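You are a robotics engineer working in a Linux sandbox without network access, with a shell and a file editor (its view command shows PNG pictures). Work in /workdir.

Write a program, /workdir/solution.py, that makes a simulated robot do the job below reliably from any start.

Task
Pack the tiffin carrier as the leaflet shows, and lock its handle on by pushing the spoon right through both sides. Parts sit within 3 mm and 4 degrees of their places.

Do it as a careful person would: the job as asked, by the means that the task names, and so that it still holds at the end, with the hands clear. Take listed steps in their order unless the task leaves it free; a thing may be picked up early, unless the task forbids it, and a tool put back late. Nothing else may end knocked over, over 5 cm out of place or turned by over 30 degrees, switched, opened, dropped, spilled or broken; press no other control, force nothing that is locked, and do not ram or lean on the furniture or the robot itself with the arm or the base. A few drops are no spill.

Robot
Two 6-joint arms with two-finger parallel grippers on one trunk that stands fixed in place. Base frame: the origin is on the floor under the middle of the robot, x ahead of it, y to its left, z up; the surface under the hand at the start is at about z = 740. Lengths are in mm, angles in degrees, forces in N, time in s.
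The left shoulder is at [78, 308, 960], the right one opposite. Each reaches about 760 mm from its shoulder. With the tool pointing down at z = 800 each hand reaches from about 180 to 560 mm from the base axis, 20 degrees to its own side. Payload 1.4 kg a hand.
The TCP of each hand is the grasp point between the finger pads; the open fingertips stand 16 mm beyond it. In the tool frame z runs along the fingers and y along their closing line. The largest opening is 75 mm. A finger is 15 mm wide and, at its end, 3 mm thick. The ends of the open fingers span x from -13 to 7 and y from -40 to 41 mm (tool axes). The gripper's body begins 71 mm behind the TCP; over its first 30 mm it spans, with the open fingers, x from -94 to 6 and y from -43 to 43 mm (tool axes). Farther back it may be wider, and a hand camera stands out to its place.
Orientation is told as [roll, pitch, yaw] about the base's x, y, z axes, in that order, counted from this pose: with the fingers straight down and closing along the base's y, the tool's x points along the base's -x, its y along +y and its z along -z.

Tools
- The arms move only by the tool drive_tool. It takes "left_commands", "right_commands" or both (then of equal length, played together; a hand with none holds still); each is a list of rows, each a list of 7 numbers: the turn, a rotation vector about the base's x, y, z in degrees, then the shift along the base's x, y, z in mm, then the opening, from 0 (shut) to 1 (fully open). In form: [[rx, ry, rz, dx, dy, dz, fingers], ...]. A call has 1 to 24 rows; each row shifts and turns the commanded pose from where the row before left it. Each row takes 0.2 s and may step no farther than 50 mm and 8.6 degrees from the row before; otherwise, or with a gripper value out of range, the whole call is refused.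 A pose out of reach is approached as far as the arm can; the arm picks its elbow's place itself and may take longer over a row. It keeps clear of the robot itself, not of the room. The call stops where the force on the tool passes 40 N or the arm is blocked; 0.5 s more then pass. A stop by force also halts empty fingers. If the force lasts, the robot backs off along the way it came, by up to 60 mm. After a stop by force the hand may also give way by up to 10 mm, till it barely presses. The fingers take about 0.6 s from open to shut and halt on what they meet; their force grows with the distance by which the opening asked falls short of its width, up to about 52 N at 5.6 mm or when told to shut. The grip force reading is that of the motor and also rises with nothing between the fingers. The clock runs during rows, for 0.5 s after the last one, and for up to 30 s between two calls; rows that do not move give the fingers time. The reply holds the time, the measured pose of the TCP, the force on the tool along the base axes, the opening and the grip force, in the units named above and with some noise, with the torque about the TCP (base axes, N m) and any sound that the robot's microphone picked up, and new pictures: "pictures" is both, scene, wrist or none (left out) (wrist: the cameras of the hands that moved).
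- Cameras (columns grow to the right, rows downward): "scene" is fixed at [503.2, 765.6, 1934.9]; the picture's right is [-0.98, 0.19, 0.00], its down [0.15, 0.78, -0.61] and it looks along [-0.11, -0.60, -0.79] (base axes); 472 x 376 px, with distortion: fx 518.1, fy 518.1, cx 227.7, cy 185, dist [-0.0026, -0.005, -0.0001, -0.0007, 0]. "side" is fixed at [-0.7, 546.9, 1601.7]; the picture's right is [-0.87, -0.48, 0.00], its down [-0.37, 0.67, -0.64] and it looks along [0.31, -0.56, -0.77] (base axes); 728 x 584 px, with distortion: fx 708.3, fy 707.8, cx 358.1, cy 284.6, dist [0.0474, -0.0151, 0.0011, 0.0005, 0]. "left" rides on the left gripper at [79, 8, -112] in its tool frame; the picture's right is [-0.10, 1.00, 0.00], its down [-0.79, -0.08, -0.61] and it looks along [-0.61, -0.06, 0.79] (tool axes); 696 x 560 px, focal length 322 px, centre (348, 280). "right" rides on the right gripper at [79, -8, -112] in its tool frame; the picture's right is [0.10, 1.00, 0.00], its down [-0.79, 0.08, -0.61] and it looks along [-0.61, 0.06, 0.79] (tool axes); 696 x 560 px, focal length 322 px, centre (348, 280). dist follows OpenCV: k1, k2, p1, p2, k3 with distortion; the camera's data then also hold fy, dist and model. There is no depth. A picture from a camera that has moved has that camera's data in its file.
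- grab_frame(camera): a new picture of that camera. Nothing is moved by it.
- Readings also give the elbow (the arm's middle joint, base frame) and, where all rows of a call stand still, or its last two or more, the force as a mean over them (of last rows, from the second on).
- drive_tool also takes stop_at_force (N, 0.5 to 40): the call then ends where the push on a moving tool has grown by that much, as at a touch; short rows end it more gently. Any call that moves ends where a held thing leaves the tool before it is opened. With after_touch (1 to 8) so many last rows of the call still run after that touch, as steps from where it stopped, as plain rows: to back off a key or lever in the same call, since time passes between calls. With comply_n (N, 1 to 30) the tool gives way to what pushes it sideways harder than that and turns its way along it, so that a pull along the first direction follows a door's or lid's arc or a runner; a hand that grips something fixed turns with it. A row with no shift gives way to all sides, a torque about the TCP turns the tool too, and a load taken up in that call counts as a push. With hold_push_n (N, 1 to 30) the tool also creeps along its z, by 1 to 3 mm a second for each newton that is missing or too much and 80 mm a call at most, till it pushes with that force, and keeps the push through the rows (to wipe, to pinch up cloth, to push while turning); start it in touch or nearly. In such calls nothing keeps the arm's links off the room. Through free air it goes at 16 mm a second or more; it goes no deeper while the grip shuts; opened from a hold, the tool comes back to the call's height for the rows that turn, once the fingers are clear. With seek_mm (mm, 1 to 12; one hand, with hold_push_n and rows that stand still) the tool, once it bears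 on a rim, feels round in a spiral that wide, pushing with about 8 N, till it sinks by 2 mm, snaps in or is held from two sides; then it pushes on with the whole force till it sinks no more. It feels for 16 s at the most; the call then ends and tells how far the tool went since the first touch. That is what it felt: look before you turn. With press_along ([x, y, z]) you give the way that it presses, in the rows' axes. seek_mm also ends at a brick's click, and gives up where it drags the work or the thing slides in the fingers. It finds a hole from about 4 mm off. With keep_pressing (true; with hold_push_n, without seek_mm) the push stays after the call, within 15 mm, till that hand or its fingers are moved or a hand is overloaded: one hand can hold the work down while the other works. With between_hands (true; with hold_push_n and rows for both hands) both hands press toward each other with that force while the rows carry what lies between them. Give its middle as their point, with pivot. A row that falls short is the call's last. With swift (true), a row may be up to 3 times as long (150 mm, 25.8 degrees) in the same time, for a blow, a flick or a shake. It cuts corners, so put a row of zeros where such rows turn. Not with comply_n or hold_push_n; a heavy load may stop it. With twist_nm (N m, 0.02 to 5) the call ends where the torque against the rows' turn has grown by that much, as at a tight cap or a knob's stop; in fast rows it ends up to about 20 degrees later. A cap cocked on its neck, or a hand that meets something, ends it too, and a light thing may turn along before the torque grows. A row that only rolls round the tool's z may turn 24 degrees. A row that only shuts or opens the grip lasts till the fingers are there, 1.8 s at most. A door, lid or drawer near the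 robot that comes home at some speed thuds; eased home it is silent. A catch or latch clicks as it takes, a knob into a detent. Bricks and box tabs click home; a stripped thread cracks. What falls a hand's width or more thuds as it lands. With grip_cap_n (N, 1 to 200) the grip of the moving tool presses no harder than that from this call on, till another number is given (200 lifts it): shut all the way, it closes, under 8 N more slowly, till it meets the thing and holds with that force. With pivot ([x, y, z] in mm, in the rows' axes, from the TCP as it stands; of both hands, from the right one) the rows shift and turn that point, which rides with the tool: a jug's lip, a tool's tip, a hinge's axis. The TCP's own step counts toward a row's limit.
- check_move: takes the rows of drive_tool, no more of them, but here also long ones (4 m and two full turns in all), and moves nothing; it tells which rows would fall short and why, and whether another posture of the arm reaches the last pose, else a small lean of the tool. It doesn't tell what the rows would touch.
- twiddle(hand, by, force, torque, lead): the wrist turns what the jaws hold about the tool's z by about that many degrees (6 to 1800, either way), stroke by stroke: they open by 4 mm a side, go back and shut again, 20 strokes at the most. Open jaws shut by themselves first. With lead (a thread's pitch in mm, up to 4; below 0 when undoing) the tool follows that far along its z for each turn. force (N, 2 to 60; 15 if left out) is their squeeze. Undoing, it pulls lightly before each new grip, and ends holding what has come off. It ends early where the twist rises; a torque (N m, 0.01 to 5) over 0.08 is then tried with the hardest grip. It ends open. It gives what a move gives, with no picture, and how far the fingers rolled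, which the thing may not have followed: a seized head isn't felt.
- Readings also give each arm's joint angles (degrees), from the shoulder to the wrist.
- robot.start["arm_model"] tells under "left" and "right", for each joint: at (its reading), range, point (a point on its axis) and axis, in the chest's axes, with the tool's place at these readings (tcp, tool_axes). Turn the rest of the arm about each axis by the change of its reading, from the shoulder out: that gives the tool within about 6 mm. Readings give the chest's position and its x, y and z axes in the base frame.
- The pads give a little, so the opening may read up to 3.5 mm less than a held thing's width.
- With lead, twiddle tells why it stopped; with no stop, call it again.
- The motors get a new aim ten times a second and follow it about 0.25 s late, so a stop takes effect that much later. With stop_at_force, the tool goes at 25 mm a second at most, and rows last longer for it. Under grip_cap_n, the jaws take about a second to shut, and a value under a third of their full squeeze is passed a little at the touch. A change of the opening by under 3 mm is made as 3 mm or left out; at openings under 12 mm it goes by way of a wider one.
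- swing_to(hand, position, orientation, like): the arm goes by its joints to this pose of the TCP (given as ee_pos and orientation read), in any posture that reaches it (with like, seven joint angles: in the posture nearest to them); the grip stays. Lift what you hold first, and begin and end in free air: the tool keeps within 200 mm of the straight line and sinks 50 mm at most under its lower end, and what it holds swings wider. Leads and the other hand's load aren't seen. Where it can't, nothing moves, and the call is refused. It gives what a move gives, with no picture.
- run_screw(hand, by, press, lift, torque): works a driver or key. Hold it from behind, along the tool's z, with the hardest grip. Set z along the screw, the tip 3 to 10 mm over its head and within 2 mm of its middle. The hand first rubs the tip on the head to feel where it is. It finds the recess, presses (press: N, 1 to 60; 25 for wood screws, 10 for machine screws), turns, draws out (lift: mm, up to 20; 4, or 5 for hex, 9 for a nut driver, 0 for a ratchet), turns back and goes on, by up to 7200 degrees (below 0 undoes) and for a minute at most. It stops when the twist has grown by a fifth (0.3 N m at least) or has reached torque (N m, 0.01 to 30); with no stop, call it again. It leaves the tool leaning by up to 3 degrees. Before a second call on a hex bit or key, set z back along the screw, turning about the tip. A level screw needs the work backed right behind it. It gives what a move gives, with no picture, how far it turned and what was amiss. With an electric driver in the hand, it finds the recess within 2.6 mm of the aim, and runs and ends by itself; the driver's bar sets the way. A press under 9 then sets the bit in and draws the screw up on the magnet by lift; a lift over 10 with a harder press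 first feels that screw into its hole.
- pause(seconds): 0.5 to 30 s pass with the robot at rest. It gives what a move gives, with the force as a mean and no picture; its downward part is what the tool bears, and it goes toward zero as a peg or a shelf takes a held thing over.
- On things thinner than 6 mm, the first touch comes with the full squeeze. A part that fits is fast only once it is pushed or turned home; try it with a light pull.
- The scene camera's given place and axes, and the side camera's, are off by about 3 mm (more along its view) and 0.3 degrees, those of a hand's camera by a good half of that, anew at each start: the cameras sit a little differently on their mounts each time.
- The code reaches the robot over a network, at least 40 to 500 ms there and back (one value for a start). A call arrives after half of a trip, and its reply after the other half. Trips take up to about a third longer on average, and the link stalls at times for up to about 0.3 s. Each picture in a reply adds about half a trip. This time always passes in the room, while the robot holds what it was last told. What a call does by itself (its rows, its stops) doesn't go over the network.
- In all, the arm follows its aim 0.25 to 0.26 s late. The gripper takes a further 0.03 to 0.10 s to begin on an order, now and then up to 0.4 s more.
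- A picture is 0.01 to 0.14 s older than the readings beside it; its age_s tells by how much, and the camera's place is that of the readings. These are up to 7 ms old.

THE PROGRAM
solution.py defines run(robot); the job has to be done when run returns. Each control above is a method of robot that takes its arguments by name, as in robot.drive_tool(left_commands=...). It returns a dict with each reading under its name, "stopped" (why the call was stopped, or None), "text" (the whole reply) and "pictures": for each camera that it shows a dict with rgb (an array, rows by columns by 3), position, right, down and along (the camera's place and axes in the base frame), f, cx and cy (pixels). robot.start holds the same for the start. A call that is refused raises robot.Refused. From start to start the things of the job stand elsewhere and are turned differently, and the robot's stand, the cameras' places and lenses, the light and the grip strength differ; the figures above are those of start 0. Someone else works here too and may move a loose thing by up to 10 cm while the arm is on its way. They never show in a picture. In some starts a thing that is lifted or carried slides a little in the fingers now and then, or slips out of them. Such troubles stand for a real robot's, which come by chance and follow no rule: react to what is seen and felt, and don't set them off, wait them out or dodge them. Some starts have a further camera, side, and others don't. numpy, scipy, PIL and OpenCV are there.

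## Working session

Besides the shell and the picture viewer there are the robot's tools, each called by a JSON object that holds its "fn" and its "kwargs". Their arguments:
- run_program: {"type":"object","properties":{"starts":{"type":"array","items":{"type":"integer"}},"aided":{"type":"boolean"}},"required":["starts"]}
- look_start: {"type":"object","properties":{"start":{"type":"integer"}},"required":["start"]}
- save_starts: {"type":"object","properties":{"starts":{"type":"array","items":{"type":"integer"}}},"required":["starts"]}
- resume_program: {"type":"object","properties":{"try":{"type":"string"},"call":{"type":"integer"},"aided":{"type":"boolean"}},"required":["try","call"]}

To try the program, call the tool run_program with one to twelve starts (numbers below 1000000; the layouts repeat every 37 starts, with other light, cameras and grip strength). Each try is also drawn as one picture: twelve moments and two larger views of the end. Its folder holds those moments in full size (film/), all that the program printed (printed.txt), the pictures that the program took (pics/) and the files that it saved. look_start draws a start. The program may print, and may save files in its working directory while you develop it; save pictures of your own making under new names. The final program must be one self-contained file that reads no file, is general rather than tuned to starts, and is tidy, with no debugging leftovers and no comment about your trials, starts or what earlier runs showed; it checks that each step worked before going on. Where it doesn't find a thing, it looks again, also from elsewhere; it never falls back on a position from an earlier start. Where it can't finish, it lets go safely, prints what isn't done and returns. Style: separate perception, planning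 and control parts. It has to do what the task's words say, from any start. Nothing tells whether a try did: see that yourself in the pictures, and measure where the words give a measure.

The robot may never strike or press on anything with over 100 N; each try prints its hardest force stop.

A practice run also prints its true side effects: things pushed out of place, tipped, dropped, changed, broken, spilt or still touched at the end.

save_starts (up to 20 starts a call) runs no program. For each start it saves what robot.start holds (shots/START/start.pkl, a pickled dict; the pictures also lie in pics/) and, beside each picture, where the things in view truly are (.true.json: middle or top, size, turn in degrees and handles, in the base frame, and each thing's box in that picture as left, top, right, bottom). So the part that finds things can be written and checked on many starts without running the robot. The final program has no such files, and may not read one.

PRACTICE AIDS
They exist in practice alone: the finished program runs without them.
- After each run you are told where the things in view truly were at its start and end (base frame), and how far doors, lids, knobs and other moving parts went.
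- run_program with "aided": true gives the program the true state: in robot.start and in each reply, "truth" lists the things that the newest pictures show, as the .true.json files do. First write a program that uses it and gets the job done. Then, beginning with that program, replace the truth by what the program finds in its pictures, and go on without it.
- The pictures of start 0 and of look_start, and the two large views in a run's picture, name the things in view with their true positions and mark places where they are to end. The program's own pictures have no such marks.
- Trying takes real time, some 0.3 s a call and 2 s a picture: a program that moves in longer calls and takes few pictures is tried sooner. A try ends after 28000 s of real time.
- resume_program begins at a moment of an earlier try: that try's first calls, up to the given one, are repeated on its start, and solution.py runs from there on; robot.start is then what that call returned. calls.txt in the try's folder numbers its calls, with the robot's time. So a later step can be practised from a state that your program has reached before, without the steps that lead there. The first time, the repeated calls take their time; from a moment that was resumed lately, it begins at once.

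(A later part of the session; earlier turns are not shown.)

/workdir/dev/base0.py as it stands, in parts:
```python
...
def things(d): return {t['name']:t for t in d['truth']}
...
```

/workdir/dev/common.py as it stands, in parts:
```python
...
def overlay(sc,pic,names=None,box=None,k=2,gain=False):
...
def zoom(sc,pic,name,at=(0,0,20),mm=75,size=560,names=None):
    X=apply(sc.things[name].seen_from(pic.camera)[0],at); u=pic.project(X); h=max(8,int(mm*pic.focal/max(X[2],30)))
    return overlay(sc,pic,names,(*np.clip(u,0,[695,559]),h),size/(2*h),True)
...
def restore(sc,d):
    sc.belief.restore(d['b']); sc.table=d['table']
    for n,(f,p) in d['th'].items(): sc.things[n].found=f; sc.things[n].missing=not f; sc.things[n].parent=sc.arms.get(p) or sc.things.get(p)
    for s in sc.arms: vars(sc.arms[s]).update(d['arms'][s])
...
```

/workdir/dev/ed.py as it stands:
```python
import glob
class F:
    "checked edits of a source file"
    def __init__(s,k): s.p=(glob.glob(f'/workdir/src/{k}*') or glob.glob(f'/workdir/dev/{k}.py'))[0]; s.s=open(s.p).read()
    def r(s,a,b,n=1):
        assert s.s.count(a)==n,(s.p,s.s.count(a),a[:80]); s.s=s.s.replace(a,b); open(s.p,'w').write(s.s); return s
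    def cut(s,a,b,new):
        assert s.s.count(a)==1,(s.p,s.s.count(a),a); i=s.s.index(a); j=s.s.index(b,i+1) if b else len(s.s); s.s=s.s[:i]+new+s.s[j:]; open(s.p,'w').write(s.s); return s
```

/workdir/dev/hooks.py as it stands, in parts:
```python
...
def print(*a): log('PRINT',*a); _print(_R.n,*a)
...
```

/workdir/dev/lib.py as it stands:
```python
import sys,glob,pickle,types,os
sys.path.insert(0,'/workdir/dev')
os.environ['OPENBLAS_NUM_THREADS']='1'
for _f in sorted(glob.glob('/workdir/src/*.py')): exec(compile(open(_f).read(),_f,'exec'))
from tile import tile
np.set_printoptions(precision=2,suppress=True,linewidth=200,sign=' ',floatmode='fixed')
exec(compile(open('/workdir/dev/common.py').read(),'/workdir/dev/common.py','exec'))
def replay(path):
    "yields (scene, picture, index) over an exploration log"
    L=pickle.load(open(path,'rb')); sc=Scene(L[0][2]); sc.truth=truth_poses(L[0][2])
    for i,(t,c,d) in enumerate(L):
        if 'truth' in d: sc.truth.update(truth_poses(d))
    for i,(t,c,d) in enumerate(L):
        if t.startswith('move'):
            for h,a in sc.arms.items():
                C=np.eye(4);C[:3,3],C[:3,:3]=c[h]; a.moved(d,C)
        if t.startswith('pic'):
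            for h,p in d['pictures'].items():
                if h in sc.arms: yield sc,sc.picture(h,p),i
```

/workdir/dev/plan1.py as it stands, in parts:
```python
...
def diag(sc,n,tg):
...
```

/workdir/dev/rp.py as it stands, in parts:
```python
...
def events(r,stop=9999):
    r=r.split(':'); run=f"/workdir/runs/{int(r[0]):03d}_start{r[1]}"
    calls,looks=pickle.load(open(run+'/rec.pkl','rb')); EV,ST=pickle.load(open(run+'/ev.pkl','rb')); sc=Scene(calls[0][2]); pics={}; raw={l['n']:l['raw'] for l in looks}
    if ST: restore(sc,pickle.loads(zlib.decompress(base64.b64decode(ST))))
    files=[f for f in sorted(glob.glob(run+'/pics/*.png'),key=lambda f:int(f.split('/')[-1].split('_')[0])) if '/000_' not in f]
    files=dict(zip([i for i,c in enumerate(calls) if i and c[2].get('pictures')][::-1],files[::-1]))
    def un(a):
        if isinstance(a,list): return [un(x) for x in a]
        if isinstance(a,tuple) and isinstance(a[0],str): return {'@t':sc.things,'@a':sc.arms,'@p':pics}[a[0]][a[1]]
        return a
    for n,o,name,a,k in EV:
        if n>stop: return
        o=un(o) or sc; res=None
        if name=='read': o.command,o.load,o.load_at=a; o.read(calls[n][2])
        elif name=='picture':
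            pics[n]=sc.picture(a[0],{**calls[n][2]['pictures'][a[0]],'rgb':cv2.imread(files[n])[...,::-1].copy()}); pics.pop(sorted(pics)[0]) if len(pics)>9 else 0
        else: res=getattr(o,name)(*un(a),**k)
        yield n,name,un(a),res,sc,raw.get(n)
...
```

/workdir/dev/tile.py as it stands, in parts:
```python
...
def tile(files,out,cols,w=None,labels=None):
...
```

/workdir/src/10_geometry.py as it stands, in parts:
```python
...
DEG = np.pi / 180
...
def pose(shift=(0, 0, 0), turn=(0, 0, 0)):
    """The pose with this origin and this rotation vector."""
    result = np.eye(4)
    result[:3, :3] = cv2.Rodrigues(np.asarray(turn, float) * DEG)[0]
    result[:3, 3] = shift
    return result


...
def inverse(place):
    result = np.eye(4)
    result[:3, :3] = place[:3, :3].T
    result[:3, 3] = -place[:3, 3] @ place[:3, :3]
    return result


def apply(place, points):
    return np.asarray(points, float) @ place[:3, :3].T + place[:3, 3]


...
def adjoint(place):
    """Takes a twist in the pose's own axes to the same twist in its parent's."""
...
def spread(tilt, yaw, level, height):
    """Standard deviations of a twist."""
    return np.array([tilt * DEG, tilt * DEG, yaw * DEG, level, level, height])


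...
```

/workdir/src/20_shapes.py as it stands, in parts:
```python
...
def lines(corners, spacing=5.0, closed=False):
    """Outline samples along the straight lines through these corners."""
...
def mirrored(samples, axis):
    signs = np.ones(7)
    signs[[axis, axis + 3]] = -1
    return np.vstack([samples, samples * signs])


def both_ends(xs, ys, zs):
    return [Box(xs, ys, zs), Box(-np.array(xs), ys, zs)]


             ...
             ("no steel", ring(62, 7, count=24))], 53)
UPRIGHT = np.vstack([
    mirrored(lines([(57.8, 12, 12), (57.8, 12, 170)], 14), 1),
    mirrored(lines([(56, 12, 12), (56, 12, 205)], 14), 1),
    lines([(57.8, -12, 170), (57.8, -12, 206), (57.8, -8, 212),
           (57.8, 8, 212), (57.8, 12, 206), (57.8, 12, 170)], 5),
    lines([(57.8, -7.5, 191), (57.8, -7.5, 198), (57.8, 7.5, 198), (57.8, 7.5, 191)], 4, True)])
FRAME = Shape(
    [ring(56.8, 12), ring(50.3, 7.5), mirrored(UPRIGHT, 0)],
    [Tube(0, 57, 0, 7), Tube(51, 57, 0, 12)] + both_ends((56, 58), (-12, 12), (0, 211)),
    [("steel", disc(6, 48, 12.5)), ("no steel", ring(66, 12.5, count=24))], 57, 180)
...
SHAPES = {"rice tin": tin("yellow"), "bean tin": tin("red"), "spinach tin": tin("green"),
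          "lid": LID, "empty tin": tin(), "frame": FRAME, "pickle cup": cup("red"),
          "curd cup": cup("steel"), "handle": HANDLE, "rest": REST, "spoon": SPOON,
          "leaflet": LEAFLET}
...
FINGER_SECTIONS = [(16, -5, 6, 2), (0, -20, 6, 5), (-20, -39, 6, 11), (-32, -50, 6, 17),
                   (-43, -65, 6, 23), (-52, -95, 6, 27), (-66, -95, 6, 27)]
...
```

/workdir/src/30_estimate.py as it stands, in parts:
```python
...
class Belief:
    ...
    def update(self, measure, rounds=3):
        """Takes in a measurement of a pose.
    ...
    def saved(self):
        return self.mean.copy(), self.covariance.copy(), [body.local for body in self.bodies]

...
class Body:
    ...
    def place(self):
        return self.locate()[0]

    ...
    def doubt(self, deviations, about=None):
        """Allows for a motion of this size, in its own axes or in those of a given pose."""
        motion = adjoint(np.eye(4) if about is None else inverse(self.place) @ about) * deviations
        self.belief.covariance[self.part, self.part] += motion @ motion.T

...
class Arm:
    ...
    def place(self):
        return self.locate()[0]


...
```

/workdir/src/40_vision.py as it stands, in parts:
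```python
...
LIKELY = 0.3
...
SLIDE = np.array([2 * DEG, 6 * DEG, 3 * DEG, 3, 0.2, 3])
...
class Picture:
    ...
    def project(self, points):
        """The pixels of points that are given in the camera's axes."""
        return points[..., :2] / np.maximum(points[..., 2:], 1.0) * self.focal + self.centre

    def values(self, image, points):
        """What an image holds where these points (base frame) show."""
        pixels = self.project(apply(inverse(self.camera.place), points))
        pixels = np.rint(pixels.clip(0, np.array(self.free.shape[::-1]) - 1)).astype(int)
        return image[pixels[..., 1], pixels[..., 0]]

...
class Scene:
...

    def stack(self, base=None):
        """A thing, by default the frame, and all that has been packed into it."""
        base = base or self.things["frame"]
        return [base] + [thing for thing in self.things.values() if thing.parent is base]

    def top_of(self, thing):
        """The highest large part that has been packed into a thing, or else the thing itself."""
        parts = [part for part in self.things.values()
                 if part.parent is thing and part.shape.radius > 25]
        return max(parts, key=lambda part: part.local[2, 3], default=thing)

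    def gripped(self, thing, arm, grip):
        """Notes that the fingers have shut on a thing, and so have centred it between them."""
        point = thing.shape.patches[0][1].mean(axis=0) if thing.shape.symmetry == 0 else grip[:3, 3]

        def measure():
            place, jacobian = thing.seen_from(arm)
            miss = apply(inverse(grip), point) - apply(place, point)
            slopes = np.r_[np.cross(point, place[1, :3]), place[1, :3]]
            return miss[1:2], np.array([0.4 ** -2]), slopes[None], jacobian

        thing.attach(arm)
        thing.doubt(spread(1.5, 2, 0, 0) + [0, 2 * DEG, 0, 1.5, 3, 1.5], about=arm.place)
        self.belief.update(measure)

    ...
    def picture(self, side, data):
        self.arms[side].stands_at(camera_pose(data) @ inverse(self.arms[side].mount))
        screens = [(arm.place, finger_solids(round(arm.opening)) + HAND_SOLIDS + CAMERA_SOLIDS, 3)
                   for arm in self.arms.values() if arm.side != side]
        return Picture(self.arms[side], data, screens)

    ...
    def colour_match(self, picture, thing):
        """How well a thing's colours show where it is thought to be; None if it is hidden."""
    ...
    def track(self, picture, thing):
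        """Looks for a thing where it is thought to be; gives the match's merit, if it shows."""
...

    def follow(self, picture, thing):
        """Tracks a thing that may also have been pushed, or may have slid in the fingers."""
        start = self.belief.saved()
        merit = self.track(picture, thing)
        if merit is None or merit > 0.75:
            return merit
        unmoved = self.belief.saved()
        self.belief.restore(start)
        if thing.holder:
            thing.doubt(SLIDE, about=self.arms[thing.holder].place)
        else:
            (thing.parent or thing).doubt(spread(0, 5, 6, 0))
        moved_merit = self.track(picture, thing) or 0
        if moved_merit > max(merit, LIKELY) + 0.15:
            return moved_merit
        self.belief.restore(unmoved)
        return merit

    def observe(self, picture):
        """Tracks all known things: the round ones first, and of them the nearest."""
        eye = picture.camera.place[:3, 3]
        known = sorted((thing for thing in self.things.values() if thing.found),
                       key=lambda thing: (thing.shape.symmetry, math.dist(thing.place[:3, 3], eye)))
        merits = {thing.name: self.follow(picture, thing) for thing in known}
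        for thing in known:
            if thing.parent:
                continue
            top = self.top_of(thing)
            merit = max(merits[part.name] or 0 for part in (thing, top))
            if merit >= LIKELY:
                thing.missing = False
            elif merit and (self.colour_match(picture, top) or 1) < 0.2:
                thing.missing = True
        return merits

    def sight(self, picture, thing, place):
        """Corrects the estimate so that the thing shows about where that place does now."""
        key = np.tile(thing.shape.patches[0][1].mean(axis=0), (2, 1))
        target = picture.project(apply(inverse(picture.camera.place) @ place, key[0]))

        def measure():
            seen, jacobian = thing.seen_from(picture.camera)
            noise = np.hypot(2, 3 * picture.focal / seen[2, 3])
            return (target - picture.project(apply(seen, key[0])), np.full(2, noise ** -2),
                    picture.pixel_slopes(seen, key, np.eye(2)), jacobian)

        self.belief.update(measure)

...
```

View /workdir/v/a.png

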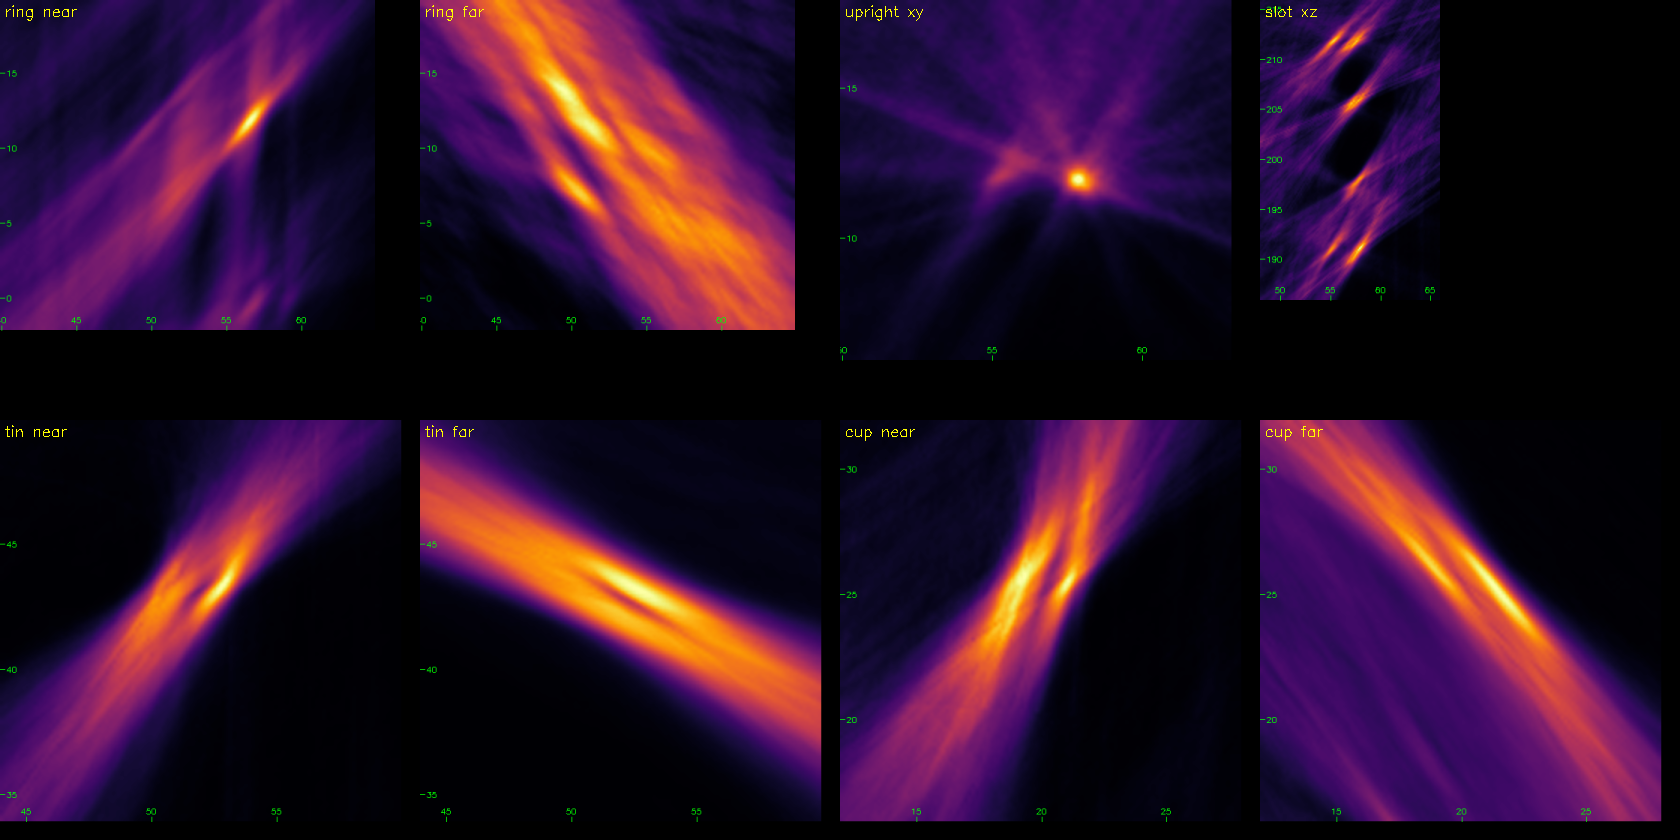

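```bash
cd /workdir/dev && python3 - <<'E'
from ed import F
F('20').cut('UPRIGHT =','FRAME = Shape','''UPRIGHT = np.vstack([
    mirrored(lines([(58, 12, 12), (58, 12, 170)], 14), 1),
    mirrored(lines([(55, 12, 12), (55, 12, 205)], 14), 1),
    lines([(58, -12, 170), (58, -12, 206), (57.6, -8, 212),
           (57.6, 8, 212), (58, 12, 206), (58, 12, 170)], 5),
    lines([(55.4, -8, 212), (55.4, 8, 212)]), lines([(58, -10, 206), (58, 10, 206)]),
    lines([(58, -7.5, 191), (58, -7.5, 198), (58, 7.5, 198), (58, 7.5, 191)], 4, True)])
''').r('both_ends((56, 58), (-12, 12), (0, 211))','both_ends((55, 58), (-12, 12), (0, 211))')
F('40').cut('    def follow(','    def sight(','''    def follow(self, picture, thing):
        """Tracks a thing and what is in it; it may have been pushed, or have slid in the fingers."""
        start, trials = self.belief.saved(), []
        for handicap in (0, 0.15):
            merits = {part.name: self.track(picture, part) for part in self.stack(thing)[::-1]}
            seen = np.array([merit for merit in merits.values() if merit is not None])
            trials.append((np.maximum(seen - LIKELY, 0).sum() - handicap, merits, self.belief.saved()))
            if (seen > 0.75).all():
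                break
            self.belief.restore(start)
            if thing.holder:
                thing.doubt(SLIDE, about=thing.parent.place)
            else:
                thing.doubt(spread(0, 5, 6, 0))
        _, merits, best = max(trials, key=lambda trial: trial[0])
        self.belief.restore(best)
        return merits

    def observe(self, picture):
        """Tracks all known things: the round ones first, and of them the nearest."""
        eye, merits = picture.camera.place[:3, 3], {}
        known = [thing for thing in self.things.values()
                 if thing.found and not isinstance(thing.parent, Thing)]
        for thing in sorted(known, key=lambda thing: (self.top_of(thing).shape.symmetry,
                                                      math.dist(thing.place[:3, 3], eye))):
            merits.update(self.follow(picture, thing))
            top = self.top_of(thing)
            merit = max(merits[part.name] or 0 for part in (thing, top))
            if merit >= LIKELY or thing.holder:
                thing.missing = False
            elif merit and (self.colour_match(picture, top) or 1) < 0.2:
                thing.missing = True
        return merits

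''').r('''    def stack(self, base=None):
        """A thing, by default the frame, and all that has been packed into it."""
        base = base or self.things["frame"]
        return [base] + [thing for thing in self.things.values() if thing.parent is base]
''','''    def stack(self, base=None):
        """A thing, by default the frame, and all that has been packed into it, from the bottom up."""
        base = base or self.things["frame"]
        return [base] + sorted((thing for thing in self.things.values() if thing.parent is base),
                               key=lambda part: part.local[2, 3])
''').cut('''        parts = [part for part in self.things.values()
                 if part.parent is thing''','    def gripped','''        return [thing, *(part for part in self.stack(thing) if part.shape.radius > 25)][-1]

''')
E
python3 rp.py 16:21 16:5; python3 - <<'E'
from ed import F
F('40').r("thing.doubt(spread(1.5, 2, 0, 0) + [0, 2 * DEG, 0, 1.5, 3, 1.5], about=arm.place)","thing.doubt([1.2 * DEG, 1.2 * DEG, 2 * DEG, 0.8, 3, 0.3], about=arm.place)")
E
python3 rp.py 16:21 16:5; sed -i 's/        o=un(o) or sc; res=None/        o=un(o) or sc; res=None\n        if name=="doubt" and k and abs(a[0][3]-.3)<1e-6: a=[a[0]*.4]/' rp.py;  python3 rp.py 16:21 16:5
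```

```text
16:21 rms [ 1.31  0.86  0.79] rice^0.4,1.4,-0.3/64 rice_2.1,-1.0,0.2/80 spin^-0.0,0.4,-0.8/83 spin_-0.5,0.2,-0.7/72 bean^-0.5,1.4,-0.7/58 bean_-0.3,-0.4,0.3/72 empt^-2.4,1.1,-1.7/52 empt_-0.8,-0.1,-0.4/66 pick^-1.9,-0.5,-0.9/64
16:5 rms [ 0.90  0.83  1.26] rice^-1.0,1.8,0.0/57 rice_1.2,-0.6,1.5/76 spin^-0.9,0.3,-0.6/76 spin_-0.5,0.1,0.1/68 bean^-0.7,0.1,0.7/87 bean_0.7,0.2,-0.3/84 empt^-1.3,-1.0,0.0/62 empt_-0.1,-0.9,0.2/77 pick^-1.0,-0.8,3.3/29
16:21 rms [ 1.36  1.11  0.78] rice^0.3,1.6,-0.3/63 rice_2.1,-1.0,0.2/80 spin^0.0,0.4,-0.7/83 spin_-0.5,0.3,-0.8/73 bean^-2.0,2.5,-1.2/57 bean_-0.5,-0.2,0.2/71 empt^-2.2,1.0,-1.5/51 empt_-0.7,-0.1,-0.4/66 pick^-1.6,-0.5,-0.7/64
16:5 rms [ 1.01  1.25  0.73] rice^-2.2,3.4,-0.5/54 rice_1.0,-0.4,1.4/76 spin^-0.9,0.3,-0.6/76 spin_-0.6,0.1,0.1/70 bean^-0.8,0.1,0.8/88 bean_0.8,0.1,-0.3/84 empt^-0.8,-0.8,0.4/61 empt_0.1,-0.9,0.4/76 pick^0.6,-0.9,1.1/33
16:21 rms [ 1.46  1.17  0.78] rice^0.2,1.5,-0.3/63 rice_2.1,-1.0,0.1/80 spin^0.1,0.4,-0.7/83 spin_-0.5,0.2,-0.7/73 bean^-2.3,2.8,-1.2/56 bean_-0.7,-0.1,0.0/70 empt^-1.9,1.0,-1.1/50 empt_-1.4,0.2,-1.0/68 pick^-1.7,-0.5,-0.8/64
16:5 rms [ 1.09  1.25  1.15] rice^-2.2,3.4,-0.5/54 rice_1.0,-0.4,1.4/76 spin^-0.9,0.3,-0.6/75 spin_-0.6,0.1,0.1/68 bean^-0.7,0.1,0.7/87 bean_0.7,0.2,-0.2/84 empt^-0.8,-0.7,0.6/57 empt_0.0,-0.8,0.4/77 pick^-1.4,-0.9,2.9/27
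```

```bash
cd /workdir/dev && cat > rv.py <<'E'
"rv.py cols w RUN:start,call[,thing,mm[,x,y,z]] ...: overlays from a replay with the present source"
from rp import *
def job(a):
    r,W=a; out={}
    for n,name,a,res,sc,raw in events(r,max(int(w[1]) for w in W)):
        for w in W:
            if name=='observe' and int(w[1])==n:
                out[tuple(w)]=zoom(sc,a[0],[k for k in SHAPES if k.startswith(w[2])][0],[float(v) for v in w[4:]] or (0,0,25),float(w[3]),int(sys.argv[2])) if w[2:] else overlay(sc,a[0])
    return out
W=[a.split(',') for a in sys.argv[3:]]; O={}
for o in Pool(2).map(job,[(r,[w for w in W if w[0]==r]) for r in {w[0] for w in W}]): O.update(o)
tile([O[tuple(w)] for w in W],'/workdir/v/a.png',int(sys.argv[1]),int(sys.argv[2]),[','.join(w[:2]) for w in W])
E
python3 rv.py 3 600 16:5,99,rice,62 16:21,128,bean,62 16:21,159,empt,62 16:5,218,pick,30 16:5,220,pick,30 16:21,178,pick,30
```

```text
(no output)
```

View /workdir/v/a.png

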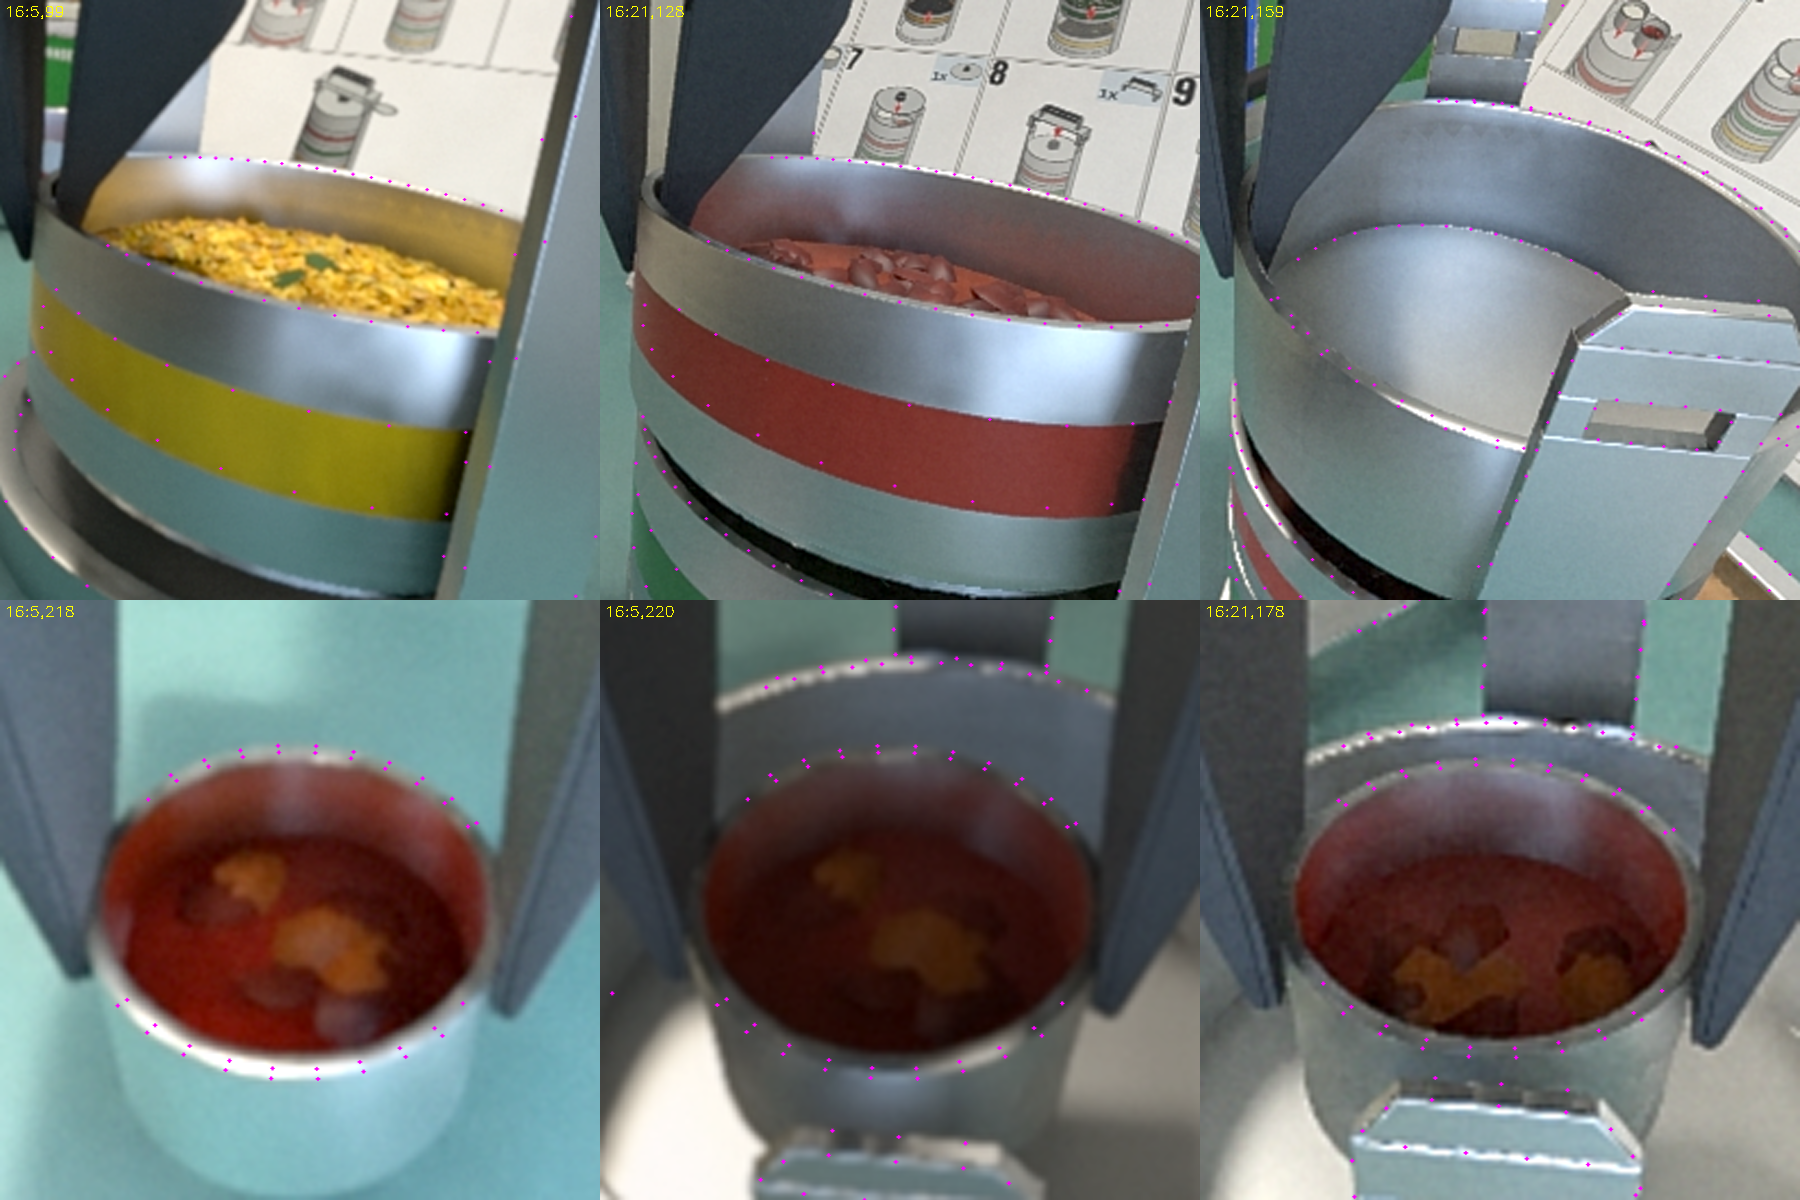

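```bash
cd /workdir/dev && python3 - <<'E'
from ed import F
F('30').r('def update(self, measure, rounds=3):','def update(self, measure, common_noise=0.0, rounds=3):').r('''        by a twist of the pose, and that twist's slopes by the state.
''','''        by a twist of the pose, and that twist's slopes by the state. The common noise is
        the covariance of a false twist that all the misses share.
''').r('information @ jacobian @ shared)','information @ (jacobian @ shared + common_noise))')
F('40').r('self.belief.update(match.measure)','self.belief.update(match.measure, match.common_noise)').r('''        self.targets = pixels + found[:, None] * self.normals
''','''        self.targets = pixels + found[:, None] * self.normals
        # Glints shift the edges, so an outline's size and form tell little of its distance and tilt.
        middle = self.points.mean(axis=0)
        size = np.linalg.norm(self.points.std(axis=0))
        ray = np.r_[0, 0, 0, middle - inverse(place)[:3, 3]] * PA / size
        twists = np.c_[ray, adjoint(pose(middle)) * np.repeat([PB / size, PC], 3)]
        self.common_noise = twists @ twists.T
''').r('LIKELY = 0.3\n','LIKELY = 0.3\nPA,PB,PC=eval(__import__("os").environ.get("P","1,.5,.15"))\n')
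E
for p in 1,.5,.15 3,.5,.15 3,1.5,.3 ; do P=$p python3 rp.py 16:21 16:5; done
```

```text
16:21 rms [ 1.48  1.52  0.78] rice^-0.8,2.3,-0.7/58 rice_0.4,0.9,0.1/75 spin^-0.6,0.6,-0.8/75 spin_-0.5,0.4,-0.5/74 bean^-2.6,3.2,-1.2/56 bean_-2.5,1.6,-0.8/63 empt^-2.0,1.0,-1.2/53 empt_-1.1,0.1,-0.5/65 pick^-0.4,-0.5,0.3/62
16:5 rms [ 0.94  1.27  0.58] rice^-2.4,3.5,-0.5/54 rice_0.7,0.6,0.2/71 spin^-0.8,0.4,-0.6/76 spin_-0.4,0.2,-0.3/66 bean^0.1,0.3,-0.5/75 bean_0.3,0.1,-0.2/82 empt^-0.0,-0.6,0.7/50 empt_0.6,-0.8,0.7/76 pick^0.7,-0.8,1.1/29
16:21 rms [ 1.55  1.73  0.89] rice^-1.1,2.5,-0.8/57 rice_-0.1,1.4,-0.2/55 spin^-0.8,0.6,-1.0/72 spin_-0.5,0.3,-0.7/73 bean^-2.5,3.2,-1.3/56 bean_-3.6,2.6,-1.6/36 empt^-0.5,0.7,-0.3/38 empt_-0.1,-0.2,0.7/47 pick^-0.4,-0.4,0.4/60
16:5 rms [ 0.91  1.17  0.70] rice^-2.2,3.1,-0.5/54 rice_0.7,0.8,0.3/63 spin^-0.8,0.4,-0.6/76 spin_-0.5,0.2,-0.4/64 bean^0.3,0.3,-0.8/70 bean_0.5,0.1,-0.3/81 empt^0.1,-0.6,0.9/50 empt_0.8,-0.7,0.9/75 pick^0.7,-0.9,1.1/30
16:21 rms [ 1.46  1.72  0.80] rice^-0.7,2.8,-0.8/57 rice_0.0,1.3,-0.2/54 spin^-0.9,0.6,-0.9/60 spin_-0.6,0.3,-0.5/71 bean^-2.5,3.3,-1.3/56 bean_-3.3,2.2,-1.3/43 empt^-0.3,0.9,-0.1/36 empt_0.2,-0.2,0.7/53 pick^-0.2,-0.4,0.5/61
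16:5 rms [ 0.93  1.23  0.49] rice^-2.2,3.3,-0.5/51 rice_0.8,0.6,0.3/55 spin^-1.0,0.6,-0.8/67 spin_-0.5,0.1,-0.3/61 bean^0.2,0.4,-0.5/75 bean_0.4,0.0,-0.1/81 empt^0.2,-0.6,0.5/52 empt_0.7,-0.9,0.4/74 pick^0.4,-0.8,0.5/31
```

```bash
cd /workdir/dev && cat > t.py <<'E'
from rp import *
ims=[]
for r,N in (('16:5',(87,)),('16:21',(116,117,118))):
    for n,name,a,res,sc,raw in events(r,max(N)):
        arm=sc.arms['right']
        if name=='gripped': print(r,n,a[0].name,(arm.camera.local-arm.mount)[:3,3],np.sqrt(np.diag(sc.belief.covariance)[arm.camera.part][3:]),apply(a[0].local,(0,0,44.5)),apply(inverse(a[2]),(0,0,44.5)))
        if name=='observe' and (n in N or n==3):
            p=a[0]; t=[t for t in sc.things.values() if t.holder]; t and print(apply(t[0].local,(0,0,44.5)))
            if n==3: p0=p; o0=arm.opening; continue
            for p,o in ((p0,o0),(p,arm.opening)):
                k=2 if o>50 else 4; c=p.project(apply(inverse(arm.camera.local),(6,0,-15))).astype(int)-220//k
                im=cv2.resize((p.rgb[c[1]:c[1]+440//k,c[0]:c[0]+440//k,::-1]/255)**.6*255,None,fx=k,fy=k,interpolation=cv2.INTER_CUBIC).clip(0,255).astype('u1')
                P=np.array([(6,s*(o/2+y*np.interp(-z,*np.array(FINGER_SECTIONS).T[[0,3]]*[[-1],[1]])),z) for s in (-1,1) for y in (0,1) for z in range(16,-50,-4)])
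                for u in (p.project(apply(inverse(arm.camera.local),P))-c+.5)*k-.5: cv2.circle(im,tuple(int(v) for v in u*16),20,(255,0,255),-1,cv2.LINE_AA,4)
                ims.append(im[::-1,::-1])
cv2.imwrite('../v/a.png',np.hstack(ims))
E
python3 t.py
```

```text
16:5 28 lid [-0.60 -0.71  0.46] [ 1.01  1.31  1.54] [ -6.10  -0.01 -16.58] [ -4.77   0.00 -14.12]
16:5 56 frame [-0.62 -0.65  0.40] [ 1.01  1.31  1.54] [ 92.28 -56.67 126.18] [ 90.95 -57.00 124.40]
16:5 85 rice tin [-1.04 -0.59  0.54] [ 0.92  1.27  1.26] [ -8.84 -51.68   6.50] [-10.61 -51.70   3.36]
[ -7.17 -51.77   6.02]
16:21 29 frame [ 0.92  0.07 -0.53] [ 0.95  1.32  1.28] [  49.84   56.99  149.18] [  48.40   57.00  148.97]
16:21 54 rice tin [ 0.64 -0.54 -0.74] [ 0.55  1.27  0.95] [ -5.27 -51.70   3.11] [-10.61 -51.70   3.36]
16:21 84 spinach tin [ 0.32 -0.64 -0.45] [ 0.46  0.94  0.68] [ -2.76 -51.71  -0.76] [ -2.87 -51.70  -0.25]
16:21 115 bean tin [ 0.43 -1.11  0.22] [ 0.42  0.77  0.59] [-10.97 -51.71   3.28] [-10.61 -51.70   3.36]
[ -6.90 -52.03   2.51]
```

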